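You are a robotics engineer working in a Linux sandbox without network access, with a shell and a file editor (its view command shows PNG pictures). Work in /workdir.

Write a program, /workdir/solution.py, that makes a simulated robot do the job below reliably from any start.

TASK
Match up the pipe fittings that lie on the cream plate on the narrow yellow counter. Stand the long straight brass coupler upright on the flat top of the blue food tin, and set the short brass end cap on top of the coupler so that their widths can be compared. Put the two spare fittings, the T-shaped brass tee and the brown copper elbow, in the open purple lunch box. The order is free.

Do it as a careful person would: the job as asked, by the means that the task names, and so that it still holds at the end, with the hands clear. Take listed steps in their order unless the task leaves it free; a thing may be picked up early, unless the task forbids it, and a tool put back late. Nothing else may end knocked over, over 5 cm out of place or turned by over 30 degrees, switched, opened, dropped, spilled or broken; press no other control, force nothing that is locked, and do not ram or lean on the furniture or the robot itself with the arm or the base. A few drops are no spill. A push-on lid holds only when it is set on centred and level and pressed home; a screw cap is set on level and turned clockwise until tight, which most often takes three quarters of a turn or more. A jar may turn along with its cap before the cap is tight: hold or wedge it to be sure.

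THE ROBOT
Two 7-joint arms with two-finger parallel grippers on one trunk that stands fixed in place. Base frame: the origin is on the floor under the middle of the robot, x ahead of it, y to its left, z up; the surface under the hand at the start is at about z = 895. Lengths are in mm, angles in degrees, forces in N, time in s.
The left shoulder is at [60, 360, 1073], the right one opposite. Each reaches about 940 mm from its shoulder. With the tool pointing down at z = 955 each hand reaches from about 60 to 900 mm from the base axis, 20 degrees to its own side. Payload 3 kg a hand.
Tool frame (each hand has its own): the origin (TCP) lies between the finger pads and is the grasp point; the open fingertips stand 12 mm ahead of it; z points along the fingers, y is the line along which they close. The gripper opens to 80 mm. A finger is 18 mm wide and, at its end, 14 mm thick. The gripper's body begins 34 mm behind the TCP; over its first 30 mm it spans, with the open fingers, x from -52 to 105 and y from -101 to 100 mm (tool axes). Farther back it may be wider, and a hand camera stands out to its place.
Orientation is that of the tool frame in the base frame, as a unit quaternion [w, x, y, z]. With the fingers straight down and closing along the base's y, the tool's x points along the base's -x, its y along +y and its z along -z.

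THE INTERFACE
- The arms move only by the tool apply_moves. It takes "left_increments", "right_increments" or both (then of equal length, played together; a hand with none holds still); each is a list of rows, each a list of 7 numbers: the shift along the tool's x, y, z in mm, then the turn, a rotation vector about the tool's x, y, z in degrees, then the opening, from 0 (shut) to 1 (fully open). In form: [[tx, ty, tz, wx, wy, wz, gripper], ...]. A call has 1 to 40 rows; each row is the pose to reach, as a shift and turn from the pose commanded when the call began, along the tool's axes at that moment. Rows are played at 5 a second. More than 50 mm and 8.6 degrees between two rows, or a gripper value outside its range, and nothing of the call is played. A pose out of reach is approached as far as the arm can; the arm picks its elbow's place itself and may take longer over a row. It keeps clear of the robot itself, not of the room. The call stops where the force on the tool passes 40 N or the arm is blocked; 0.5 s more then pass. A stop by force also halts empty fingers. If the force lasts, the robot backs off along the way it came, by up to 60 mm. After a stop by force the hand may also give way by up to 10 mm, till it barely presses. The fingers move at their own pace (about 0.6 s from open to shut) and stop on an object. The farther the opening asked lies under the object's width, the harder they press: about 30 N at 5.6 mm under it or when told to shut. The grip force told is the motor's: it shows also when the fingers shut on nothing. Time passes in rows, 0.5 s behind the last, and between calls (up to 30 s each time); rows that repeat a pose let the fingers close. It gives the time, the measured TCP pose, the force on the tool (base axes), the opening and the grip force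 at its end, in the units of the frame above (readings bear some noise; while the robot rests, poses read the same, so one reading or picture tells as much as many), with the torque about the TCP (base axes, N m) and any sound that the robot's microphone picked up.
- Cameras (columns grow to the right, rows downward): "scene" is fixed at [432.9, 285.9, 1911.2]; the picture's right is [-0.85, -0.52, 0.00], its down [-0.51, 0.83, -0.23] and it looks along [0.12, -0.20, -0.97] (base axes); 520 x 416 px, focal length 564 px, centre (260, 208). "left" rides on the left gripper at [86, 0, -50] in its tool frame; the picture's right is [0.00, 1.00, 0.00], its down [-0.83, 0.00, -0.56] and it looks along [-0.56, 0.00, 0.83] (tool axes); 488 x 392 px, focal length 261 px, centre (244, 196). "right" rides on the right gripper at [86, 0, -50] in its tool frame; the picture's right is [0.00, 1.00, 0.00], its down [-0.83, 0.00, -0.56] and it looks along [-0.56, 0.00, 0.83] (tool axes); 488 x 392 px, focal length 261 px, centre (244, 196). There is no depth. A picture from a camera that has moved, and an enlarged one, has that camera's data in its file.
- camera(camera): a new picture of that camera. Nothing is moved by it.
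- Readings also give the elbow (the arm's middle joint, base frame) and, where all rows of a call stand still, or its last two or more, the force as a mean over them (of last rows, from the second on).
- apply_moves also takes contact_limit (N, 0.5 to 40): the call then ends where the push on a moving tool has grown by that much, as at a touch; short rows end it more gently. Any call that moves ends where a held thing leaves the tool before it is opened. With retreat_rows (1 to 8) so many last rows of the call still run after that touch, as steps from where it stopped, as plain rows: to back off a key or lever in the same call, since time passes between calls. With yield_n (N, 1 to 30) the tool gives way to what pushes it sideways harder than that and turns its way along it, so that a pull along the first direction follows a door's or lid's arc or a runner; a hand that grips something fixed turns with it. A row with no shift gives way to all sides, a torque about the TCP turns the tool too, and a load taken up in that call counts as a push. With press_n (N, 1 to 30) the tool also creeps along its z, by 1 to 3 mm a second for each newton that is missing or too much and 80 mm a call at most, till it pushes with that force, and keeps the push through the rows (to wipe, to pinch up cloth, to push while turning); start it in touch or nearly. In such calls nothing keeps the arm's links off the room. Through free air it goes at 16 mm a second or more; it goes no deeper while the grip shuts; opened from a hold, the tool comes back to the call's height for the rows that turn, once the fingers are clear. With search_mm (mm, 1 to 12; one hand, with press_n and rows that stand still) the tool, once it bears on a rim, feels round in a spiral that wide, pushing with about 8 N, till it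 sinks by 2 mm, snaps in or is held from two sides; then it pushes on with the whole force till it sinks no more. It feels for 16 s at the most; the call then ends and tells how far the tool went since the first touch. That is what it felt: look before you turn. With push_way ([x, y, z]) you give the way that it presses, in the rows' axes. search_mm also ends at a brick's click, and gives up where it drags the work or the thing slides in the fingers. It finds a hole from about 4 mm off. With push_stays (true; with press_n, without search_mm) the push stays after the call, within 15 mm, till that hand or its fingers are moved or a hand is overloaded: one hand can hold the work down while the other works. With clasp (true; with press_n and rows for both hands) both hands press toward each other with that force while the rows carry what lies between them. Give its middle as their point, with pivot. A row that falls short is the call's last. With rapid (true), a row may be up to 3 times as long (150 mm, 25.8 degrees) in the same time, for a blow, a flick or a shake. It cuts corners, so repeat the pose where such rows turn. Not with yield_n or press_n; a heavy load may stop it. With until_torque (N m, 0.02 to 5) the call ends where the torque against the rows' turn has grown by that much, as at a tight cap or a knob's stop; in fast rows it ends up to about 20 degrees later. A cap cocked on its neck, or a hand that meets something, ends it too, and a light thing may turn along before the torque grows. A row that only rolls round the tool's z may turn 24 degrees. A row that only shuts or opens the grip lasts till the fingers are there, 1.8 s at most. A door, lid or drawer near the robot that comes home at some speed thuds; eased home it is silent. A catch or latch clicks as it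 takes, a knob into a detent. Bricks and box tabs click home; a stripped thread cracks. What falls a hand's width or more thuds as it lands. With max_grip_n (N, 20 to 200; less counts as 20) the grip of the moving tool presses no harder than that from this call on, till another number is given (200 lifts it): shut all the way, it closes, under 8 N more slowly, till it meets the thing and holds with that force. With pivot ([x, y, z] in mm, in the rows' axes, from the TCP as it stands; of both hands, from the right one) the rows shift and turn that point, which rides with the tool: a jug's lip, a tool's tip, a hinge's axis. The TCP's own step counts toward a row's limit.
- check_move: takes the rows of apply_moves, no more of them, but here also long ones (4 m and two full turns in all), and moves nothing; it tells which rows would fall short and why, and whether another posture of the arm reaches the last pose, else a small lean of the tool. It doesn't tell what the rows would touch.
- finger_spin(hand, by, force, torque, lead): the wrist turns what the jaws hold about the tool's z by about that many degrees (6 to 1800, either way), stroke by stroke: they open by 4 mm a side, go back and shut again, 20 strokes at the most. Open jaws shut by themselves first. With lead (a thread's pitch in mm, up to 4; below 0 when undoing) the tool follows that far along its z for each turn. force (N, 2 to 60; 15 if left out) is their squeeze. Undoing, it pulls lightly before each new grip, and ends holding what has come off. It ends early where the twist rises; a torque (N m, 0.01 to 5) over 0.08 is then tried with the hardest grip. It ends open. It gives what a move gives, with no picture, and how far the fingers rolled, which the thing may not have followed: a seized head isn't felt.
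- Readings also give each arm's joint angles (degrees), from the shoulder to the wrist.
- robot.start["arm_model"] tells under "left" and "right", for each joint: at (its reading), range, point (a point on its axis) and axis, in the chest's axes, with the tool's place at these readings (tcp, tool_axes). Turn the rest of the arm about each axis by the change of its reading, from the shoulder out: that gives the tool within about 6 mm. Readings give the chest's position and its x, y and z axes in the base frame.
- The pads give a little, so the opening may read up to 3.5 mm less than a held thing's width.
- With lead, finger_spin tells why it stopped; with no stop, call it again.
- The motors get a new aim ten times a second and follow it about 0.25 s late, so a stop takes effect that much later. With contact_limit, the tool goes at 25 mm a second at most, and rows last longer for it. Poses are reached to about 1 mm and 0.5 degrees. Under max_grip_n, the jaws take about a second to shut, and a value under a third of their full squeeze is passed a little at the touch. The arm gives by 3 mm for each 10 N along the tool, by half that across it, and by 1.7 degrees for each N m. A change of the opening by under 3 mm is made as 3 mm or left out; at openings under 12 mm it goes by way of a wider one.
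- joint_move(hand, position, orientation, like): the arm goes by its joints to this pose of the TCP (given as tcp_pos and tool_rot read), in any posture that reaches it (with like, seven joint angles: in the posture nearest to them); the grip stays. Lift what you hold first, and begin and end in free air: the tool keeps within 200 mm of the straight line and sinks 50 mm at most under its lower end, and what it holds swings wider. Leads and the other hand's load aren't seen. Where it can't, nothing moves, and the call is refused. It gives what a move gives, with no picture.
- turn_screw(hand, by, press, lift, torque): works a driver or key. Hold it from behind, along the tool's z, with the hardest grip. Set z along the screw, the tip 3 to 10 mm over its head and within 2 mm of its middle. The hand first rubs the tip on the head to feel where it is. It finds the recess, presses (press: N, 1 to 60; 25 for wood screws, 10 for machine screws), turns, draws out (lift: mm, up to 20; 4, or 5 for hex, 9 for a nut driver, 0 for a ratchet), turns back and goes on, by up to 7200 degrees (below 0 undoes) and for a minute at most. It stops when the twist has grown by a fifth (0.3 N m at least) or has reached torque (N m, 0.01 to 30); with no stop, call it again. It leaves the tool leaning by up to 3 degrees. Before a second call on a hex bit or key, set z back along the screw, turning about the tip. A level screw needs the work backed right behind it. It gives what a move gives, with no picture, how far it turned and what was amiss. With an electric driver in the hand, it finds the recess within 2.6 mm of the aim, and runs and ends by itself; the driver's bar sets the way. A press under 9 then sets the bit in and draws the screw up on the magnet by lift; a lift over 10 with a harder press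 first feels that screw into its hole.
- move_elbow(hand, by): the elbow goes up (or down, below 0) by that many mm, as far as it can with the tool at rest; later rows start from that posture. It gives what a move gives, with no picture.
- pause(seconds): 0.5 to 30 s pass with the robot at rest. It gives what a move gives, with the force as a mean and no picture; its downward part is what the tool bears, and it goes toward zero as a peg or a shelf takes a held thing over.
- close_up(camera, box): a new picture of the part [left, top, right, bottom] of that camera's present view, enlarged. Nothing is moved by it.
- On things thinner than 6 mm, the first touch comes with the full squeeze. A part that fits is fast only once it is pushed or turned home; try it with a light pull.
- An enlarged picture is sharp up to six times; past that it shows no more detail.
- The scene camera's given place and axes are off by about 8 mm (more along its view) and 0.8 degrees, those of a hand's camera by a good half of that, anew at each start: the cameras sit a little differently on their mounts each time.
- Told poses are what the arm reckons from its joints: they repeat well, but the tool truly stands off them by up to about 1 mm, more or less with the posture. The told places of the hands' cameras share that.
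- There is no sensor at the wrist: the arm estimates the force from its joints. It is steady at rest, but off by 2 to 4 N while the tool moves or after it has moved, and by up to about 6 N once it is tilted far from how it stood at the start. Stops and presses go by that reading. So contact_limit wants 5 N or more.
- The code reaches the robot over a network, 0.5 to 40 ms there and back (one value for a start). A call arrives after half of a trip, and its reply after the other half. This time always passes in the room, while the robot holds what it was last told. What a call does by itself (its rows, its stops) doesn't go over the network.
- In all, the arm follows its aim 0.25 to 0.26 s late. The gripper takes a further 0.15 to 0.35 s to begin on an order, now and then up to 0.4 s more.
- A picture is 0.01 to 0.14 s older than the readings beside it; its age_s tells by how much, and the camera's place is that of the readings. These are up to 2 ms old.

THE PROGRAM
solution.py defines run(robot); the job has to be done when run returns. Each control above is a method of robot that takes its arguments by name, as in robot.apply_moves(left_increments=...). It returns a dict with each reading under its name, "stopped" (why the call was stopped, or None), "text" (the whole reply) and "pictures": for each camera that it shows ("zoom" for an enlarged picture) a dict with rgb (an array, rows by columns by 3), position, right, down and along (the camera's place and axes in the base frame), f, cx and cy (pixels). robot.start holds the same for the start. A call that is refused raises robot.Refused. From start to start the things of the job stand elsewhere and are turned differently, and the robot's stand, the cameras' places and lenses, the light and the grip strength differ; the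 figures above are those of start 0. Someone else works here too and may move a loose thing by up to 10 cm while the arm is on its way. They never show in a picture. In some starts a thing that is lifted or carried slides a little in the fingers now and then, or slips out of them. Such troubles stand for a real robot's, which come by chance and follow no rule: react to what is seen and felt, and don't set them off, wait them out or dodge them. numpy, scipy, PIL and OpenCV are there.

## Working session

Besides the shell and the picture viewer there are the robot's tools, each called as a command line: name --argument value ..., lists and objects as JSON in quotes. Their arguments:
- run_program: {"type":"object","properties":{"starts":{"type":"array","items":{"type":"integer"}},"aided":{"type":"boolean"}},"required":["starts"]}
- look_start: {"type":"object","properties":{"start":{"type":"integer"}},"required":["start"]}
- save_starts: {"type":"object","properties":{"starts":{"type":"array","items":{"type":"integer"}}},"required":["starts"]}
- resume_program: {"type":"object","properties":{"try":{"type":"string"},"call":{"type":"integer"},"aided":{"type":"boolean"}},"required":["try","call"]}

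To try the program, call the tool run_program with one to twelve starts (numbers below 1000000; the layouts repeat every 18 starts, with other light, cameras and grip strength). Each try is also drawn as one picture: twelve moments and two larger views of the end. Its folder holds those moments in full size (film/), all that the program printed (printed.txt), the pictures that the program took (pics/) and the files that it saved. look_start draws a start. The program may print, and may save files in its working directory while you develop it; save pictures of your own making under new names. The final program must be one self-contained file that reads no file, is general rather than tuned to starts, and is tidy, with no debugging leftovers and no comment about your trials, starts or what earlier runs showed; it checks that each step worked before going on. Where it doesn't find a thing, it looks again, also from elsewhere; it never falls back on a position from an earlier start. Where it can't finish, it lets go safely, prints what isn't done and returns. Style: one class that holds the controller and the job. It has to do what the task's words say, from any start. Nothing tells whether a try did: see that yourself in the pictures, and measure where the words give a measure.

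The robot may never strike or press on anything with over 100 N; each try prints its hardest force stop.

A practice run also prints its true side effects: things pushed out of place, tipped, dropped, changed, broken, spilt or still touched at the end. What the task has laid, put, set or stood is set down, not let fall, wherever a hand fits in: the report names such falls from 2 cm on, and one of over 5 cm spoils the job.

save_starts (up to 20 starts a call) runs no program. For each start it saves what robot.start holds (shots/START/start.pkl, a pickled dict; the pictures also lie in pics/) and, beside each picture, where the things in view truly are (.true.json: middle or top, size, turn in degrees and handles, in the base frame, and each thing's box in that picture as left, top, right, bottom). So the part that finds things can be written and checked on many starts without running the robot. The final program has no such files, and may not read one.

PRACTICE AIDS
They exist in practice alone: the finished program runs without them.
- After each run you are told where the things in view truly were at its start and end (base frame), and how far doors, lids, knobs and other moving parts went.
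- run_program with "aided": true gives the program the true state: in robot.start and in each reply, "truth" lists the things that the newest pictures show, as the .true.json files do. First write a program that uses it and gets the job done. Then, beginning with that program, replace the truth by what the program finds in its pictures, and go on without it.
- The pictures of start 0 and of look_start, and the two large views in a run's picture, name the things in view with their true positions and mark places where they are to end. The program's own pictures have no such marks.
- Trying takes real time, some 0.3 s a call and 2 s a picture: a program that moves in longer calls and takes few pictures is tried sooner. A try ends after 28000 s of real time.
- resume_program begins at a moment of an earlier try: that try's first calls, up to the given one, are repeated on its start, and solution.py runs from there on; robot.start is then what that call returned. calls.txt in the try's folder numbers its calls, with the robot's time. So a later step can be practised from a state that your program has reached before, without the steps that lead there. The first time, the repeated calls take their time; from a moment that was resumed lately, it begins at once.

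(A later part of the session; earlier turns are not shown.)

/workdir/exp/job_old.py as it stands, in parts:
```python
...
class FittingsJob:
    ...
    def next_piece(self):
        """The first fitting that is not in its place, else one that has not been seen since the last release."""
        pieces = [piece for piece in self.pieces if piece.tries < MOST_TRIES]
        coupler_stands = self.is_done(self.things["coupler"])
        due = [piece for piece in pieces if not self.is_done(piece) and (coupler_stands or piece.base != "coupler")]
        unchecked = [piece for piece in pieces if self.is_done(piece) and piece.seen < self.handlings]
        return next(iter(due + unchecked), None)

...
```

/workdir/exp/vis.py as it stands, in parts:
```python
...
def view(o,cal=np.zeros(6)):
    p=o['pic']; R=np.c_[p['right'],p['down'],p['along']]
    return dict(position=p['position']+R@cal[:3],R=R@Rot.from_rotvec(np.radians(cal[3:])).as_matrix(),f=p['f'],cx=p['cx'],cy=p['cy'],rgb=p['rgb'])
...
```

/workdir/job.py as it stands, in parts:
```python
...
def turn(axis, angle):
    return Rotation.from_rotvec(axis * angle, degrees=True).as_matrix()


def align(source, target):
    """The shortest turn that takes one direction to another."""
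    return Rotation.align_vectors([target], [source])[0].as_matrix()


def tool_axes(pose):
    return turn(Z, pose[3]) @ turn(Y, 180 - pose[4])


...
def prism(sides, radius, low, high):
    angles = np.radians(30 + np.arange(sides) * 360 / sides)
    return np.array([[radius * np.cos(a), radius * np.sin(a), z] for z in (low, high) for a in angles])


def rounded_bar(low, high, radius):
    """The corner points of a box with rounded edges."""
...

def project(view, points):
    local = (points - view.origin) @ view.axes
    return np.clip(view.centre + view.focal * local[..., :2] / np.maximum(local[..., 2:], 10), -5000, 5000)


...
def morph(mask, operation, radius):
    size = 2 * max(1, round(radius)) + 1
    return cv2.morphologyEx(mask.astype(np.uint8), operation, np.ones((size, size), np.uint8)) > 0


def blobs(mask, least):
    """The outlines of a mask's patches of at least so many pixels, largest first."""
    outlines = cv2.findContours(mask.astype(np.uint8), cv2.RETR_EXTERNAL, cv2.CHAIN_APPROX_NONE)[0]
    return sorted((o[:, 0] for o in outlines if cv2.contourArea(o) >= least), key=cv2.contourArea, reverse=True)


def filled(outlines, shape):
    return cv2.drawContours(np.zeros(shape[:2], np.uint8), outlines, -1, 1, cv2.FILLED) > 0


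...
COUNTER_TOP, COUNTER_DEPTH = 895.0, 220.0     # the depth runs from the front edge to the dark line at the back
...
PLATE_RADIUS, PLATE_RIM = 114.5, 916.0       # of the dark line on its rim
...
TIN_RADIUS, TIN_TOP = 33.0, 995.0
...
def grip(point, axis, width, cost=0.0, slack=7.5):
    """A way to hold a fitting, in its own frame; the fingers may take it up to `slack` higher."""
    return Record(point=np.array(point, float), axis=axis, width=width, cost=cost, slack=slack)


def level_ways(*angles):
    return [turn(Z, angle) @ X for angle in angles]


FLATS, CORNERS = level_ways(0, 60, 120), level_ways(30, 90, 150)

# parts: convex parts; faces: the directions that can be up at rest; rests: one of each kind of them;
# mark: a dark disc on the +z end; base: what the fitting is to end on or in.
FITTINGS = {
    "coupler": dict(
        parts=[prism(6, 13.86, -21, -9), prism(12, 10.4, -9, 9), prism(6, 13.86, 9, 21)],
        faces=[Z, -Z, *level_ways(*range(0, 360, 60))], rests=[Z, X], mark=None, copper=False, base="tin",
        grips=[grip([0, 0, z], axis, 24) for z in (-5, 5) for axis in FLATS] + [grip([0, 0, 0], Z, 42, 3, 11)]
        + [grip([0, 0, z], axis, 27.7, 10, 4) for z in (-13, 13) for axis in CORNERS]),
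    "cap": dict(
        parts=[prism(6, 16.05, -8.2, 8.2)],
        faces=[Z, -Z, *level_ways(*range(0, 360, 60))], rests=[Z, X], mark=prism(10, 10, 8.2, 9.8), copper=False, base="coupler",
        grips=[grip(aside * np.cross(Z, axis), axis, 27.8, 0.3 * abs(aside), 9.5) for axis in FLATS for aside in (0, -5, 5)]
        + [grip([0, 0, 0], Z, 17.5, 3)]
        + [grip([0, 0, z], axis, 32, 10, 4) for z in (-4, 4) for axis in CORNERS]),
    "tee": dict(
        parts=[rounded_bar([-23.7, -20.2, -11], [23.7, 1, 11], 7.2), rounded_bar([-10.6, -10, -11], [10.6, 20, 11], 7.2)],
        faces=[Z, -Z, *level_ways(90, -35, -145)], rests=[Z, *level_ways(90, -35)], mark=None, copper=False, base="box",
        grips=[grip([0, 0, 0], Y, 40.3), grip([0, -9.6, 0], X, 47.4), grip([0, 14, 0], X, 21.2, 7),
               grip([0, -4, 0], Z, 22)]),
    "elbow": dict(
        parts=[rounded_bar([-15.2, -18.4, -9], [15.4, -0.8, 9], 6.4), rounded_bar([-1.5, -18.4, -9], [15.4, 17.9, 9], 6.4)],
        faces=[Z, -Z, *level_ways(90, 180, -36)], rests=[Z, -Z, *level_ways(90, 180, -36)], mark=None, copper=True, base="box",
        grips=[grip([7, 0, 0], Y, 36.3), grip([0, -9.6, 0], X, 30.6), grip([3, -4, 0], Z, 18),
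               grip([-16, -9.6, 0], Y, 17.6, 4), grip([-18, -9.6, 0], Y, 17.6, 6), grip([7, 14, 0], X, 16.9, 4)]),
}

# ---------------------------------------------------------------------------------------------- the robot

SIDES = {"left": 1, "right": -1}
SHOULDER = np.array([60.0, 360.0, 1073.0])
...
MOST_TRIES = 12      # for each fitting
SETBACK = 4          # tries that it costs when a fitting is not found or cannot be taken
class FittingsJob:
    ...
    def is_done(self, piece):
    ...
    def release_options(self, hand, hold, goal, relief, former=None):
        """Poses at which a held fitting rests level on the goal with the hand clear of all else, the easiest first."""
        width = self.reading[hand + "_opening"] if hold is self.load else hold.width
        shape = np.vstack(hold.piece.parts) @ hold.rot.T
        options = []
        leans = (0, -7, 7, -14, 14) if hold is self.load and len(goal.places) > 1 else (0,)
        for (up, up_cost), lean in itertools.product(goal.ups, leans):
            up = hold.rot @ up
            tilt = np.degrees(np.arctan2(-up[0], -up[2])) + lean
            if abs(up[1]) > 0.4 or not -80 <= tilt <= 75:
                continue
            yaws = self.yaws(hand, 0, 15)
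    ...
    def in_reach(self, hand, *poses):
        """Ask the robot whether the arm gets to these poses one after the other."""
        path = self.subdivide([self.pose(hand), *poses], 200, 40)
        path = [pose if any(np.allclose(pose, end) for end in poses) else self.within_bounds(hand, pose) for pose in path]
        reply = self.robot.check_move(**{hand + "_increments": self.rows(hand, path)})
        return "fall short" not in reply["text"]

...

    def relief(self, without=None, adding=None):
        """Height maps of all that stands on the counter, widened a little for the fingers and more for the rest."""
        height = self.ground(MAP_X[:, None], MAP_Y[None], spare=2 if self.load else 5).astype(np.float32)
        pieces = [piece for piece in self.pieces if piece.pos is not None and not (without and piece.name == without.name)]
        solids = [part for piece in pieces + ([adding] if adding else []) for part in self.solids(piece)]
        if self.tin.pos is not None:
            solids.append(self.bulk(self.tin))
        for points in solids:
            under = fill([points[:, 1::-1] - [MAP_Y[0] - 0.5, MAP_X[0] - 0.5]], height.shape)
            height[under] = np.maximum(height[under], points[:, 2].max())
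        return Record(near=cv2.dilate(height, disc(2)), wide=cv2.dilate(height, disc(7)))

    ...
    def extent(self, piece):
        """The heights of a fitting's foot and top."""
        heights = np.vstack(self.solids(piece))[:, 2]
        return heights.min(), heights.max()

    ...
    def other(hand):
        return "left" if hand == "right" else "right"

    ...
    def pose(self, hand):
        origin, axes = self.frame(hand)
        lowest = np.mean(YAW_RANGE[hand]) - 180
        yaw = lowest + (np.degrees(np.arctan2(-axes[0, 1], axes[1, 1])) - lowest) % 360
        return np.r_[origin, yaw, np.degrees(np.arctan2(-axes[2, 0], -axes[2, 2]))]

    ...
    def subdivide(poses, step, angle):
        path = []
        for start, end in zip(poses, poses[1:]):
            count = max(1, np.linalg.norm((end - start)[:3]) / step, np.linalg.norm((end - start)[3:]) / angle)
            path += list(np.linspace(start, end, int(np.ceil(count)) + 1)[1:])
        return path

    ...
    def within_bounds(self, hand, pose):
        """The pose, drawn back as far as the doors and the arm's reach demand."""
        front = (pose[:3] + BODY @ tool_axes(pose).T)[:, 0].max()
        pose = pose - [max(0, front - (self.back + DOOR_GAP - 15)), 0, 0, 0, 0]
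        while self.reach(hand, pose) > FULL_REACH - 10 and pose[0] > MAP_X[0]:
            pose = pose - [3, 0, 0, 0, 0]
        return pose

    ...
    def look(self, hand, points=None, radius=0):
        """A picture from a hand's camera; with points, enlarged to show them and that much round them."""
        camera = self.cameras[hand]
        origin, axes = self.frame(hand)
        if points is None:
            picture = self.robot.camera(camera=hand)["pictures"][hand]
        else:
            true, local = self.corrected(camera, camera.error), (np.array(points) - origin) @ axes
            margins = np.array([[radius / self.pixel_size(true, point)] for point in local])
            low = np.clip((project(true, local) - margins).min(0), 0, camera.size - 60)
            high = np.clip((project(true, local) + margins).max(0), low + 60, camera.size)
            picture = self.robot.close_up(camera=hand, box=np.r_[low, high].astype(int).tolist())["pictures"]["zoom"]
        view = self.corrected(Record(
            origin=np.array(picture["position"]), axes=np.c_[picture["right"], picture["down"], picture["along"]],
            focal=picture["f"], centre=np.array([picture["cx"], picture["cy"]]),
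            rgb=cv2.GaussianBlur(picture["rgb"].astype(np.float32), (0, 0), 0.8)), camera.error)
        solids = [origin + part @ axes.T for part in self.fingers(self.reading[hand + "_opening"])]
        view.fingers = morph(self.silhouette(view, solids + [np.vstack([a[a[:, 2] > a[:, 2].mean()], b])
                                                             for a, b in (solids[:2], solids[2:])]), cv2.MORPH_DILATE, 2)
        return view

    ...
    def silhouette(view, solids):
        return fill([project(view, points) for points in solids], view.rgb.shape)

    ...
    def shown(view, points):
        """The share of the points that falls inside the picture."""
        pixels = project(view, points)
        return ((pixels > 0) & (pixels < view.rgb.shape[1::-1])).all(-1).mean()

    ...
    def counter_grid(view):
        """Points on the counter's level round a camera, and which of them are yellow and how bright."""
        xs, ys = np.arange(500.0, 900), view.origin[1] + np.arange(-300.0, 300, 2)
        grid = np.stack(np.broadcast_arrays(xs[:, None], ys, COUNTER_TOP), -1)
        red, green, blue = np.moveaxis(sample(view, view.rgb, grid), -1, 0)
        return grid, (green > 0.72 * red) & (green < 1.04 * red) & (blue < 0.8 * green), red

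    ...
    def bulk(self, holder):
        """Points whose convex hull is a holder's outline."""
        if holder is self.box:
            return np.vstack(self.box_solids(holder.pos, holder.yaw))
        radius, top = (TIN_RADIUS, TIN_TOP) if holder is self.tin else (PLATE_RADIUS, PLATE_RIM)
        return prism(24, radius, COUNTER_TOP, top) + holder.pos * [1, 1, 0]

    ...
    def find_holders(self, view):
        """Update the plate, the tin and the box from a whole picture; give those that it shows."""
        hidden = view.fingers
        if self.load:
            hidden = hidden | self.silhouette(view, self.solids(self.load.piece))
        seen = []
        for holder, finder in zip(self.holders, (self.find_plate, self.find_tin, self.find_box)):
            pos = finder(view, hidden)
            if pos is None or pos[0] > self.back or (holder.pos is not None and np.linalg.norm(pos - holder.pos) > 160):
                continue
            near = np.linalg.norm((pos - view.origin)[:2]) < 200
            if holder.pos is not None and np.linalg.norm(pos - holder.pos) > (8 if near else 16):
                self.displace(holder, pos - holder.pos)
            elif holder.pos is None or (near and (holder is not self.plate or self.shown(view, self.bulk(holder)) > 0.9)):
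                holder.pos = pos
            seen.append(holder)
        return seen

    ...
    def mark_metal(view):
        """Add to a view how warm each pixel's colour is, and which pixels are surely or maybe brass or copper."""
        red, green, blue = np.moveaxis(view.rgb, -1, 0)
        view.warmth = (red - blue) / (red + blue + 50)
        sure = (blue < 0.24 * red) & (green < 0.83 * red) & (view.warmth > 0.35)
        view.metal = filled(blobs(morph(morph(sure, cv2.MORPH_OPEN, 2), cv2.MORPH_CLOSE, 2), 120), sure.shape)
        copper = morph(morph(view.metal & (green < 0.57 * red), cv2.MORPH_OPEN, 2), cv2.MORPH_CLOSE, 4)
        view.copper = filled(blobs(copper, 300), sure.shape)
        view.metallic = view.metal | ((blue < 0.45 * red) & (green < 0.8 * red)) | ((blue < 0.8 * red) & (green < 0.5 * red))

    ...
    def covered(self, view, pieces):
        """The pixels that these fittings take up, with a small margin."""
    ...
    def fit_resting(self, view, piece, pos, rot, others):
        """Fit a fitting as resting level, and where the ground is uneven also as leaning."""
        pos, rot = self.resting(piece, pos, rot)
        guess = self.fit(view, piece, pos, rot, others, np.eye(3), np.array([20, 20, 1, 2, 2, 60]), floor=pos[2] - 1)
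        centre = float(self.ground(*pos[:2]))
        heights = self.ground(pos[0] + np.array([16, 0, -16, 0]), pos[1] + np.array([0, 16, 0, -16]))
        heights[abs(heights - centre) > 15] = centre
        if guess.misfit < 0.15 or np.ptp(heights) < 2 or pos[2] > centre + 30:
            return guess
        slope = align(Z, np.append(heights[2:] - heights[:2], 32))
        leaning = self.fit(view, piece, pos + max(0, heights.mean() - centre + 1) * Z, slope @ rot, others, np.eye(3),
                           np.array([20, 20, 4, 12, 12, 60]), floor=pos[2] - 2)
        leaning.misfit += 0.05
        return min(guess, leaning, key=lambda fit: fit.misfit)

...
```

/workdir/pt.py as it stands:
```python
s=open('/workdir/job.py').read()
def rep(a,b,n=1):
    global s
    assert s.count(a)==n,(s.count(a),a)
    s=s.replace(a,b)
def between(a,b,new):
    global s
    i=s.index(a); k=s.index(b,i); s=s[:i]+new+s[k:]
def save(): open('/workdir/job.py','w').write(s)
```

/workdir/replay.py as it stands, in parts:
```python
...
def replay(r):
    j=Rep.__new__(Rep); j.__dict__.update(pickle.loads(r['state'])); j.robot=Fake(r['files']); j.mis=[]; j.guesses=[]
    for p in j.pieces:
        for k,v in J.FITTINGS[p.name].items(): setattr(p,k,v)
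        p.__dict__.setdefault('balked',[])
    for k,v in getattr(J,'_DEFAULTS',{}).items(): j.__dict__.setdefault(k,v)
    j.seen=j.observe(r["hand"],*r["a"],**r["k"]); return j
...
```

View /workdir/pics/z.png

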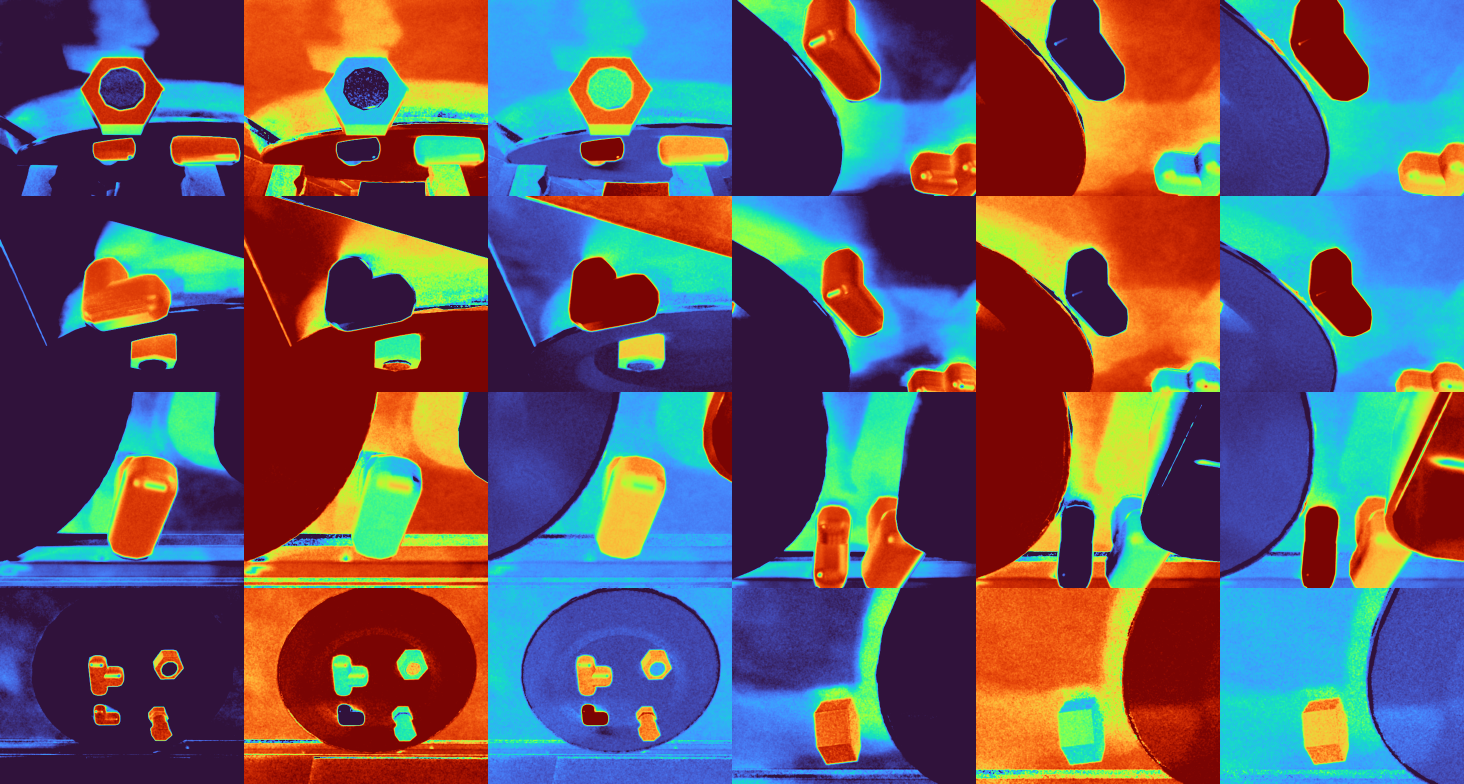

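```bash
cd /workdir && python3 replay.py '012_*' '013_*' '014_*' > exp/r0.txt 2>&1; cat > p.py <<'EOF'
from pt import *
rep('''        view.metal = filled(blobs(''','''        if sure.any():      # deep shadows on the counter are nearly as warm
            sure &= view.warmth > min(0.48, 0.8 * np.percentile(view.warmth[sure], 97))
        view.metal = filled(blobs(''')
save()
EOF
python3 p.py; python3 replay.py '012_*' '013_*' '014_*' > exp/r1.txt 2>&1; diff exp/r0.txt exp/r1.txt; head -1 exp/r1.txt; grep -v "inf'\] @" exp/r1.txt
```

```text
1c1
< 1318 views 1366 visible 98 missed 10 wrong; time 0.17 2.0
---
> 1318 views 1366 visible 102 missed 12 wrong; time 0.15 1.6
3a4
> 1 x MISS 012_start31 82 tee [698. -28. 911.] 0 ['teeinf'] @
11a13
> 1 x MISS 012_start38 14 cap [635. -10. 909.] 0 ['cap0.76', 'cap0.74', 'cap0.73', 'cap0.61', 'cap0.86'] @
17c19
< 1 x MISS 012_start41 14 cap [635. -10. 909.] 0 ['cap0.68', 'cap0.68', 'cap0.84', 'cap0.86', 'cap0.76'] @
---
> 1 x MISS 012_start41 14 cap [635. -10. 909.] 0 ['cap0.74', 'cap0.69', 'cap0.77', 'cap0.87', 'cap0.89'] @
19a22,23
> 1 x MISS 013_start11 14 cap [635.  40. 909.] 0 ['cap0.70', 'cap0.71', 'cap0.68', 'cap0.74', 'cap0.91'] @
> 1 x MISS 013_start11 165 cap [698.  12. 909.] 0 ['capinf'] @
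22c26
< 1 x WRONG 013_start15 49 elbow [-5. -7. -1.] 0 @
---
> 1 x MISS 013_start15 123 tee [698.  21. 911.] 0 ['teeinf'] @
24c28
< 3 x MISS 013_start15 215 tee [775. 266. 910.] 180 [] @ 218 221
---
> 4 x MISS 013_start15 215 tee [775. 266. 910.] 180 [] @ 218 221 224
26c30
< 3 x MISS 013_start2 145 cap [ 667. -114.  918.] 53 ['capinf', 'cap0.84', 'cap0.71', 'cap0.57', 'cap0.36'] @ 148 151
---
> 3 x MISS 013_start2 145 cap [ 667. -114.  918.] 53 ['capinf', 'cap0.84', 'cap0.69', 'cap0.57', 'cap0.34'] @ 148 151
46c50
< 1 x MISS 014_start11 157 tee [648. -29. 911.] 0 ['teeinf', 'tee0.75', 'tee0.37', 'tee0.37'] @
---
> 1 x MISS 014_start11 157 tee [648. -29. 911.] 0 ['teeinf', 'tee0.77', 'tee0.37', 'tee0.37'] @
51c55
< 1 x MISS 014_start12 132 tee [648. -28. 911.] 0 ['teeinf'] @
---
> 2 x MISS 014_start12 132 tee [648. -28. 911.] 0 ['teeinf'] @ 135
54,55c58,61
< 3 x MISS 014_start12 196 tee [745. 168. 906.] 180 [] @ 199 202
< 1 x MISS 014_start17 130 tee [648.  22. 911.] 0 ['teeinf', 'teeinf', 'teeinf'] @
---
> 1 x MISS 014_start12 196 tee [745. 168. 906.] 180 [] @
> 1 x MISS 014_start12 386 tee [731. 149. 906.] 180 ['teeinf'] @
> 1 x WRONG 014_start17 14 elbow [ 2. -2.  6.] 0 @
> 1 x MISS 014_start17 130 tee [648.  22. 911.] 0 ['teeinf', 'teeinf'] @
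59,60c65,66
< 5 x WRONG 014_start17 214 tee [ 9. -3. -3.] 90 @ 316 404 416 421
< 10 x MISS 014_start17 274 tee [737. 191. 915.] 90 ['tee0.68'] @ 277 281 285 288 291
---
> 7 x WRONG 014_start17 214 tee [ 9. -3. -3.] 90 @ 277 285 309 404 416
> 8 x MISS 014_start17 274 tee [737. 191. 915.] 90 ['tee0.71'] @ 281 288 291 300 312
64c70
< 1 x WRONG 014_start3 93 tee [13. -6. -2.] 46 @
---
> 1 x WRONG 014_start3 93 tee [12. -7. -2.] 46 @
1318 views 1366 visible 102 missed 12 wrong; time 0.15 1.6
1318 views 1366 visible 102 missed 12 wrong; time 0.15 1.6
1 x MISS 012_start38 14 cap [635. -10. 909.] 0 ['cap0.76', 'cap0.74', 'cap0.73', 'cap0.61', 'cap0.86'] @
1 x MISS 012_start41 14 cap [635. -10. 909.] 0 ['cap0.74', 'cap0.69', 'cap0.77', 'cap0.87', 'cap0.89'] @
1 x MISS 013_start11 14 cap [635.  40. 909.] 0 ['cap0.70', 'cap0.71', 'cap0.68', 'cap0.74', 'cap0.91'] @
1 x MISS 013_start15 40 coupler [ 671. -141.  907.] 90 [] @
4 x MISS 013_start15 215 tee [775. 266. 910.] 180 [] @ 218 221 224
1 x MISS 013_start2 41 coupler [ 751. -257.  916.] 180 [] @
3 x MISS 013_start2 145 cap [ 667. -114.  918.] 53 ['capinf', 'cap0.84', 'cap0.69', 'cap0.57', 'cap0.34'] @ 148 151
1 x MISS 013_start3 118 cap [ 684. -207.  904.] 0 [] @
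1 x MISS 013_start3 197 tee [703.  35. 925.] 13 [] @
1 x MISS 013_start6 160 cap [668. -94. 904.] 0 [] @
1 x MISS 013_start6 348 elbow [606. 233. 904.] 180 [] @
1 x MISS 013_start8 37 coupler [639. -45. 912.] 90 [] @
1 x WRONG 013_start8 131 elbow [ 5.  8. -5.] 0 @
1 x MISS 013_start8 191 cap [ 580. -159.  904.] 180 [] @
1 x MISS 013_start8 364 elbow [653. 143. 904.] 0 [] @
2 x MISS 013_start8 383 tee [561. 150. 916.] 90 [] @ 392
1 x MISS 014_start11 37 coupler [ 717. -125.  916.] 0 [] @
1 x WRONG 014_start11 147 tee [-3. 11. -1.] 0 @
1 x MISS 014_start11 157 tee [648. -29. 911.] 0 ['teeinf', 'tee0.77', 'tee0.37', 'tee0.37'] @
1 x MISS 014_start11 209 tee [719. 130. 906.] 0 [] @
1 x MISS 014_start11 271 elbow [750. 100. 911.] 90 [] @
1 x MISS 014_start12 37 coupler [ 659. -133.  916.] 0 [] @
1 x MISS 014_start12 147 cap [ 716. -177.  904.] 180 [] @
1 x MISS 014_start12 196 tee [745. 168. 906.] 180 [] @
1 x WRONG 014_start17 14 elbow [ 2. -2.  6.] 0 @
1 x MISS 014_start17 144 cap [720. -84. 909.] 90 [] @
2 x MISS 014_start17 208 tee [737. 167. 915.] 90 [] @ 211
7 x WRONG 014_start17 214 tee [ 9. -3. -3.] 90 @ 277 285 309 404 416
8 x MISS 014_start17 274 tee [737. 191. 915.] 90 ['tee0.71'] @ 281 288 291 300 312
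1 x MISS 014_start17 274 elbow [749. 162. 913.] 90 [] @
1 x MISS 014_start3 90 tee [753.  75. 917.] 46 [] @
1 x WRONG 014_start3 93 tee [12. -7. -2.] 46 @
17 x MISS 014_start3 154 elbow [666.  67. 911.] 90 [] @ 163 166 175 237 246
1 x WRONG 014_start3 359 elbow [ 4. -6. -6.] 90 @
1 x MISS 014_start8 38 coupler [ 656. -146.  907.] 90 [] @
1 x MISS 014_start8 168 cap [ 653. -168.  909.] 90 [] @
```

```bash
cd /workdir && cat > p.py <<'EOF'
from pt import *
rep('''        if sure.any():      # deep shadows on the counter are nearly as warm
            sure &= view.warmth > min(0.48, 0.8 * np.percentile(view.warmth[sure], 97))
''','')
rep('''"""Fit a fitting as resting level, and where the ground is uneven also as leaning."""''','''"""Fit a fitting as resting level and, if that does not suit the picture, also as leaning."""''')
rep('''        if guess.misfit < 0.15 or np.ptp(heights) < 2 or pos[2] > centre + 30:''','''        if guess.misfit < (0.3 if np.ptp(heights) < 2 else 0.15) or pos[2] > centre + 30:''')
save()
EOF
python3 p.py; python3 - <<'EOF'
s=open('/workdir/replay.py').read()
s=s.replace("        p.__dict__.setdefault('balked',[])","        p.__dict__.setdefault('balked',[])\n        if r['run']<'015' and r['k'].get('holders',True) and not j.load and p.seen<j.handlings and not j.is_done(p): p.seen=-1")
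open('/workdir/replay.py','w').write(s)
EOF
python3 replay.py '012_*' '013_*' '014_*' > exp/r1.txt 2>&1; grep -v "inf'\] @" exp/r1.txt
```

```text
1318 views 1366 visible 60 missed 17 wrong; time 0.17 2.0
1 x MISS 012_start41 14 cap [635. -10. 909.] 0 ['cap0.68', 'cap0.66', 'cap0.68', 'cap0.65', 'cap0.84'] @
1 x WRONG 013_start15 49 elbow [-5. -7. -1.] 0 @
1 x MISS 013_start15 215 tee [775. 266. 910.] 180 [] @
1 x WRONG 013_start15 218 tee [-1. -3.  8.] 180 @
2 x MISS 013_start2 145 cap [ 667. -114.  918.] 53 ['capinf', 'cap0.65', 'cap0.84', 'cap0.71', 'cap0.57'] @ 151
1 x MISS 013_start6 348 elbow [606. 233. 904.] 180 [] @
1 x WRONG 013_start8 131 elbow [ 5.  8. -5.] 0 @
1 x WRONG 014_start11 147 tee [-3. 11. -1.] 0 @
1 x WRONG 014_start11 157 tee [-5. -9.  1.] 0 @
1 x MISS 014_start12 37 coupler [ 659. -133.  916.] 0 [] @
3 x MISS 014_start12 196 tee [745. 168. 906.] 180 [] @ 199 202
1 x MISS 014_start17 144 cap [720. -84. 909.] 90 ['cap0.75', 'cap0.59', 'cap0.65', 'cap0.68'] @
2 x MISS 014_start17 208 tee [737. 167. 915.] 90 ['tee0.63', 'tee0.62', 'tee0.32', 'tee0.33', 'tee0.46'] @ 211
8 x WRONG 014_start17 214 tee [ 9. -3. -3.] 90 @ 277 281 316 401 404
7 x MISS 014_start17 274 tee [737. 191. 915.] 90 ['tee0.68', 'tee0.68'] @ 285 288 291 300 309
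1 x MISS 014_start17 274 elbow [749. 162. 913.] 90 [] @
1 x WRONG 014_start17 291 cap [ 51. 304.   0.] 90 @
1 x MISS 014_start3 90 tee [753.  75. 917.] 46 [] @
1 x MISS 014_start3 154 elbow [666.  67. 911.] 90 [] @
3 x WRONG 014_start3 163 elbow [2. 6. 5.] 90 @ 270 377
1 x MISS 014_start8 38 coupler [ 656. -146.  907.] 90 [] @
```

```bash
cd /workdir && awk 'length>120{print NR": "$0}' job.py; python3 - <<'EOF'
import re,ast
s=open('/workdir/job.py').read(); t=ast.parse(s)
names=[n.name for n in ast.walk(t) if isinstance(n,ast.FunctionDef)]+[x.id for n in t.body if isinstance(n,ast.Assign) for x in ast.walk(n.targets[0]) if isinstance(x,ast.Name)]
for n in names:
    if len(re.findall(r'\b'+n+r'\b',s))<2: print('unused',n)
EOF
```

```text
168:         faces=[Z, -Z, *level_ways(*range(0, 360, 60))], rests=[Z, X], mark=prism(10, 10, 8.2, 9.8), copper=False, base="coupler",
169:         grips=[grip(aside * np.cross(Z, axis), axis, 27.8, 0.3 * abs(aside), 9.5) for axis in FLATS for aside in (0, -5, 5)]
173:         parts=[rounded_bar([-23.7, -20.2, -11], [23.7, 1, 11], 7.2), rounded_bar([-10.6, -10, -11], [10.6, 20, 11], 7.2)],
178:         parts=[rounded_bar([-15.2, -18.4, -9], [15.4, -0.8, 9], 6.4), rounded_bar([-1.5, -18.4, -9], [15.4, 17.9, 9], 6.4)],
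179:         faces=[Z, -Z, *level_ways(90, 180, -36)], rests=[Z, -Z, *level_ways(90, 180, -36)], mark=None, copper=True, base="box",
255:         pieces = sorted((piece for piece in self.pieces if piece.tries < MOST_TRIES), key=lambda piece: piece.tries // SETBACK)
333:             drift, twist = (piece.pos - pos) * [1, 1, 0], Rotation.from_matrix(piece.rot @ rot.T).as_rotvec(degrees=True)
569:                 clear = self.headroom(relief, origins[:, None], axes, width + FINGER_PLAY) > (-3 if hold is self.load else -0.5)
608:         path = [pose if any(np.allclose(pose, end) for end in poses) else self.within_bounds(hand, pose) for pose in path]
636:         pieces = [piece for piece in self.pieces if piece.pos is not None and not (without and piece.name == without.name)]
727:         return [np.r_[(pose[:3] - origin) @ axes, Rotation.from_matrix(axes.T @ tool_axes(pose)).as_rotvec(degrees=True),
890:                                                              for a, b in (solids[:2], solids[2:])]), cv2.MORPH_DILATE, 2)
958:     # ------------------------------------------------------------------------------------------ the counter and the holders
981:         known = view.fingers | morph(self.silhouette(view, [self.bulk(holder) for holder in holders]), cv2.MORPH_DILATE, 8)
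1024:             elif holder.pos is None or (near and (holder is not self.plate or self.shown(view, self.bulk(holder)) > 0.9)):
1034:         grid = np.stack(np.broadcast_arrays(np.arange(440.0, 900, 2)[:, None], np.arange(-450.0, 450, 2), PLATE_RIM), -1)
1122:         view.metallic = view.metal | ((blue < 0.45 * red) & (green < 0.8 * red)) | ((blue < 0.8 * red) & (green < 0.5 * red))
1160:         warmth = cv2.remap(view.warmth, probes[..., 0], probes[..., 1], cv2.INTER_LINEAR, borderMode=cv2.BORDER_REPLICATE)
1172:             return Record(piece=piece, parts=piece.parts, pos=pos + axes @ change[:3], rot=turn(axes @ change[3:], 1) @ rot)
1222:                 others = self.covered(view, [other for other in self.pieces if other is not piece and other.pos is not None])
1277:         levels = [COUNTER_TOP + 3, PLATE_RIM - 3, TIN_TOP] + ([self.extent(coupler)[1]] if self.is_done(coupler) else [])
unused __init__
```

```bash
cd /workdir && cat > p.py <<'EOF'
from pt import *
between('FITTINGS = {','# ------','''FITTINGS = {
    "coupler": dict(
        base="tin", copper=False, mark=None, faces=HEXAGON_FACES, rests=[Z, X],
        parts=[prism(6, 13.86, -21, -9), prism(12, 10.4, -9, 9), prism(6, 13.86, 9, 21)],
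        grips=[grip([0, 0, z], axis, 24) for z in (-5, 5) for axis in FLATS] + [grip([0, 0, 0], Z, 42, 3, 11)]
        + [grip([0, 0, z], axis, 27.7, 10, 4) for z in (-13, 13) for axis in CORNERS]),
    "cap": dict(
        base="coupler", copper=False, mark=prism(10, 10, 8.2, 9.8), faces=HEXAGON_FACES, rests=[Z, X],
        parts=[prism(6, 16.05, -8.2, 8.2)],
        grips=[grip(aside * np.cross(Z, axis), axis, 27.8, 0.3 * abs(aside), 9.5)
               for axis in FLATS for aside in (0, -5, 5)] + [grip([0, 0, 0], Z, 17.5, 3)]
        + [grip([0, 0, z], axis, 32, 10, 4) for z in (-4, 4) for axis in CORNERS]),
    "tee": dict(
        base="box", copper=False, mark=None, faces=[Z, -Z, *level_ways(90, -35, -145)], rests=[Z, *level_ways(90, -35)],
        parts=[rounded_bar([-23.7, -20.2, -11], [23.7, 1, 11], 7.2),
               rounded_bar([-10.6, -10, -11], [10.6, 20, 11], 7.2)],
        grips=[grip([0, 0, 0], Y, 40.3), grip([0, -9.6, 0], X, 47.4), grip([0, 14, 0], X, 21.2, 7),
               grip([0, -4, 0], Z, 22)]),
    "elbow": dict(
        base="box", copper=True, mark=None, faces=ELBOW_FACES, rests=ELBOW_FACES,
        parts=[rounded_bar([-15.2, -18.4, -9], [15.4, -0.8, 9], 6.4),
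               rounded_bar([-1.5, -18.4, -9], [15.4, 17.9, 9], 6.4)],
        grips=[grip([7, 0, 0], Y, 36.3), grip([0, -9.6, 0], X, 30.6), grip([3, -4, 0], Z, 18),
               grip([-16, -9.6, 0], Y, 17.6, 4), grip([-18, -9.6, 0], Y, 17.6, 6), grip([7, 14, 0], X, 16.9, 4)]),
}

''')
rep('''level_ways(30, 90, 150)

# parts: convex parts; faces: the directions that can be up at rest; rests: one of each kind of them;
# mark: a dark disc on the +z end; base: what the fitting is to end on or in.
''','''level_ways(30, 90, 150)
HEXAGON_FACES = [Z, -Z, *level_ways(*range(0, 360, 60))]
ELBOW_FACES = [Z, -Z, *level_ways(90, 180, -36)]

# base: what the fitting is to end on or in; mark: a dark disc on its +z end; faces: the directions that can be up
# at rest; rests: one of each kind of them; parts: the corners of its convex parts.
''')
rep('''        pieces = sorted((piece for piece in self.pieces if piece.tries < MOST_TRIES), key=lambda piece: piece.tries // SETBACK)
''','''        pieces = [piece for piece in self.pieces if piece.tries < MOST_TRIES]
        pieces.sort(key=lambda piece: piece.tries // SETBACK)
''')
rep('''            drift, twist = (piece.pos - pos) * [1, 1, 0], Rotation.from_matrix(piece.rot @ rot.T).as_rotvec(degrees=True)
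''','''            drift, twist = (piece.pos - pos) * [1, 1, 0], rotation_vector(piece.rot @ rot.T)
''')
rep('''def align(source''','''def rotation_vector(rot):
    return Rotation.from_matrix(rot).as_rotvec(degrees=True)


def align(source''')
rep('''        return [np.r_[(pose[:3] - origin) @ axes, Rotation.from_matrix(axes.T @ tool_axes(pose)).as_rotvec(degrees=True),
''','''        return [np.r_[(pose[:3] - origin) @ axes, rotation_vector(axes.T @ tool_axes(pose)),
''')
rep('''        width = self.reading[hand + "_opening"] if hold is self.load else hold.width
''','''        width, least_room = (self.reading[hand + "_opening"], -3) if hold is self.load else (hold.width, -0.5)
''')
rep('''> (-3 if hold is self.load else -0.5)''','> least_room')
rep('''        path = self.subdivide([self.pose(hand), *poses], 200, 40)
        path = [pose if any(np.allclose(pose, end) for end in poses) else self.within_bounds(hand, pose) for pose in path]
''','''        path = []
        for start, end in zip([self.pose(hand), *poses], poses):
            path += [self.within_bounds(hand, pose) for pose in self.subdivide([start, end], 200, 40)[:-1]] + [end]
''')
rep('''        pieces = [piece for piece in self.pieces if piece.pos is not None and not (without and piece.name == without.name)]
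        solids = [part for piece in pieces + ([adding] if adding else []) for part in self.solids(piece)]
''','''        pieces = self.known_pieces(without) + ([adding] if adding else [])
        solids = [part for piece in pieces for part in self.solids(piece)]
''')
rep('''    def relief(self''','''    def known_pieces(self, without=None):
        return [piece for piece in self.pieces if piece.pos is not None and not (without and piece.name == without.name)]

    def relief(self''')
rep('''self.covered(view, [other for other in self.pieces if other is not piece and other.pos is not None])''','self.covered(view, self.known_pieces(without=piece))',2)
rep('''        view.fingers = morph(self.silhouette(view, solids + [np.vstack([a[a[:, 2] > a[:, 2].mean()], b])
                                                             for a, b in (solids[:2], solids[2:])]), cv2.MORPH_DILATE, 2)
''','''        joints = [np.vstack([pad[pad[:, 2] > pad[:, 2].mean()], shank]) for pad, shank in (solids[:2], solids[2:])]
        view.fingers = widened(self.silhouette(view, solids + joints), 2)
''')
rep('''def blobs(mask''','''def widened(mask, radius):
    return morph(mask, cv2.MORPH_DILATE, radius)


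def blobs(mask''')
import re
import pt
pt.s=re.sub(r'(?<!return )morph\(((?:[^()]|\((?:[^()]|\((?:[^()]|\([^()]*\))*\))*\))*?), cv2.MORPH_DILATE, ',r'widened(\1, ',pt.s)
rep(' the counter and the holders\n',' counter and holders\n')
rep('''            near = np.linalg.norm((pos - view.origin)[:2]) < 200
''','''            near = np.linalg.norm((pos - view.origin)[:2]) < 200
            whole = holder is not self.plate or holder.pos is None or self.shown(view, self.bulk(holder)) > 0.9
''')
rep('''(near and (holder is not self.plate or self.shown(view, self.bulk(holder)) > 0.9))''','(near and whole)')
rep('''np.stack(np.broadcast_arrays(np.arange(440.0, 900, 2)[:, None], np.arange(-450.0, 450, 2), PLATE_RIM), -1)''','level_grid(np.arange(440.0, 900, 2), np.arange(-450.0, 450, 2), PLATE_RIM)')
rep('''        xs, ys = np.arange(500.0, 900), view.origin[1] + np.arange(-300.0, 300, 2)
        grid = np.stack(np.broadcast_arrays(xs[:, None], ys, COUNTER_TOP), -1)
''','''        grid = level_grid(np.arange(500.0, 900), view.origin[1] + np.arange(-300.0, 300, 2), COUNTER_TOP)
''')
rep('''def project(view''','''def level_grid(xs, ys, z):
    return np.stack(np.broadcast_arrays(xs[:, None], ys, z), -1)


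def project(view''')
rep('''        view.metallic = view.metal | ((blue < 0.45 * red) & (green < 0.8 * red)) | ((blue < 0.8 * red) & (green < 0.5 * red))
''','''        brassy, coppery = (blue < 0.45 * red) & (green < 0.8 * red), (blue < 0.8 * red) & (green < 0.5 * red)
        view.metallic = view.metal | brassy | coppery
''')
rep('''cv2.remap(view.warmth, probes[..., 0], probes[..., 1], cv2.INTER_LINEAR, borderMode=cv2.BORDER_REPLICATE)''','''cv2.remap(view.warmth, probes, None, cv2.INTER_LINEAR, borderMode=cv2.BORDER_REPLICATE)''')
rep('''            return Record(piece=piece, parts=piece.parts, pos=pos + axes @ change[:3], rot=turn(axes @ change[3:], 1) @ rot)
''','''            return Record(piece=piece, parts=piece.parts,
                          pos=pos + axes @ change[:3], rot=turn(axes @ change[3:], 1) @ rot)
''')
rep('''        levels = [COUNTER_TOP + 3, PLATE_RIM - 3, TIN_TOP] + ([self.extent(coupler)[1]] if self.is_done(coupler) else [])
''','''        levels = [COUNTER_TOP + 3, PLATE_RIM - 3, TIN_TOP]
        if self.is_done(coupler):
            levels.append(self.extent(coupler)[1])
''')
save()
EOF
python3 p.py;  awk 'length>120{print NR": "$0}' job.py; grep -n "DILATE\|widened" job.py; python3 replay.py '012_*' | head -3
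```

```text
652:         return [piece for piece in self.pieces if piece.pos is not None and not (without and piece.name == without.name)]
108:def widened(mask, radius):
109:    return morph(mask, cv2.MORPH_DILATE, radius)
655:        """Height maps of all that stands on the counter, widened a little for the fingers and more for the rest."""
911:        view.fingers = widened(self.silhouette(view, solids + joints), 2)
1001:        known = view.fingers | widened(self.silhouette(view, [self.bulk(holder) for holder in holders]), 8)
1098:        stray = mask & ~drawn & widened(self.silhouette(view, [whole]), 10)
1148:        hidden = others | (view.fingers & ~widened(view.metal, 4))
1151:            hidden |= widened(discs, 2) & ~widened(view.metal, 1)
1160:                    hidden |= widened(self.silhouette(view, [bulk]), 5)
1234:                mask |= widened(drawn, 1.5 / self.pixel_size(view, piece.pos))
558 views 571 visible 19 missed 0 wrong; time 0.15 1.9
1 x MISS 012_start30 80 tee [648. -28. 911.] 0 ['teeinf', 'teeinf'] @
1 x MISS 012_start30 140 elbow [711. -30. 909.] 0 ['elbinf', 'elbinf'] @
```

```bash
cd /workdir && cat > p.py <<'EOF'
from pt import *
rep('''        return [piece for piece in self.pieces if piece.pos is not None and not (without and piece.name == without.name)]
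''','''        left_out = without and without.name
        return [piece for piece in self.pieces if piece.pos is not None and piece.name != left_out]
''')
save()
EOF
python3 p.py; cat job.py dev.py > solution.py; python3 -c "import solution"
```

```text
(no output)
```

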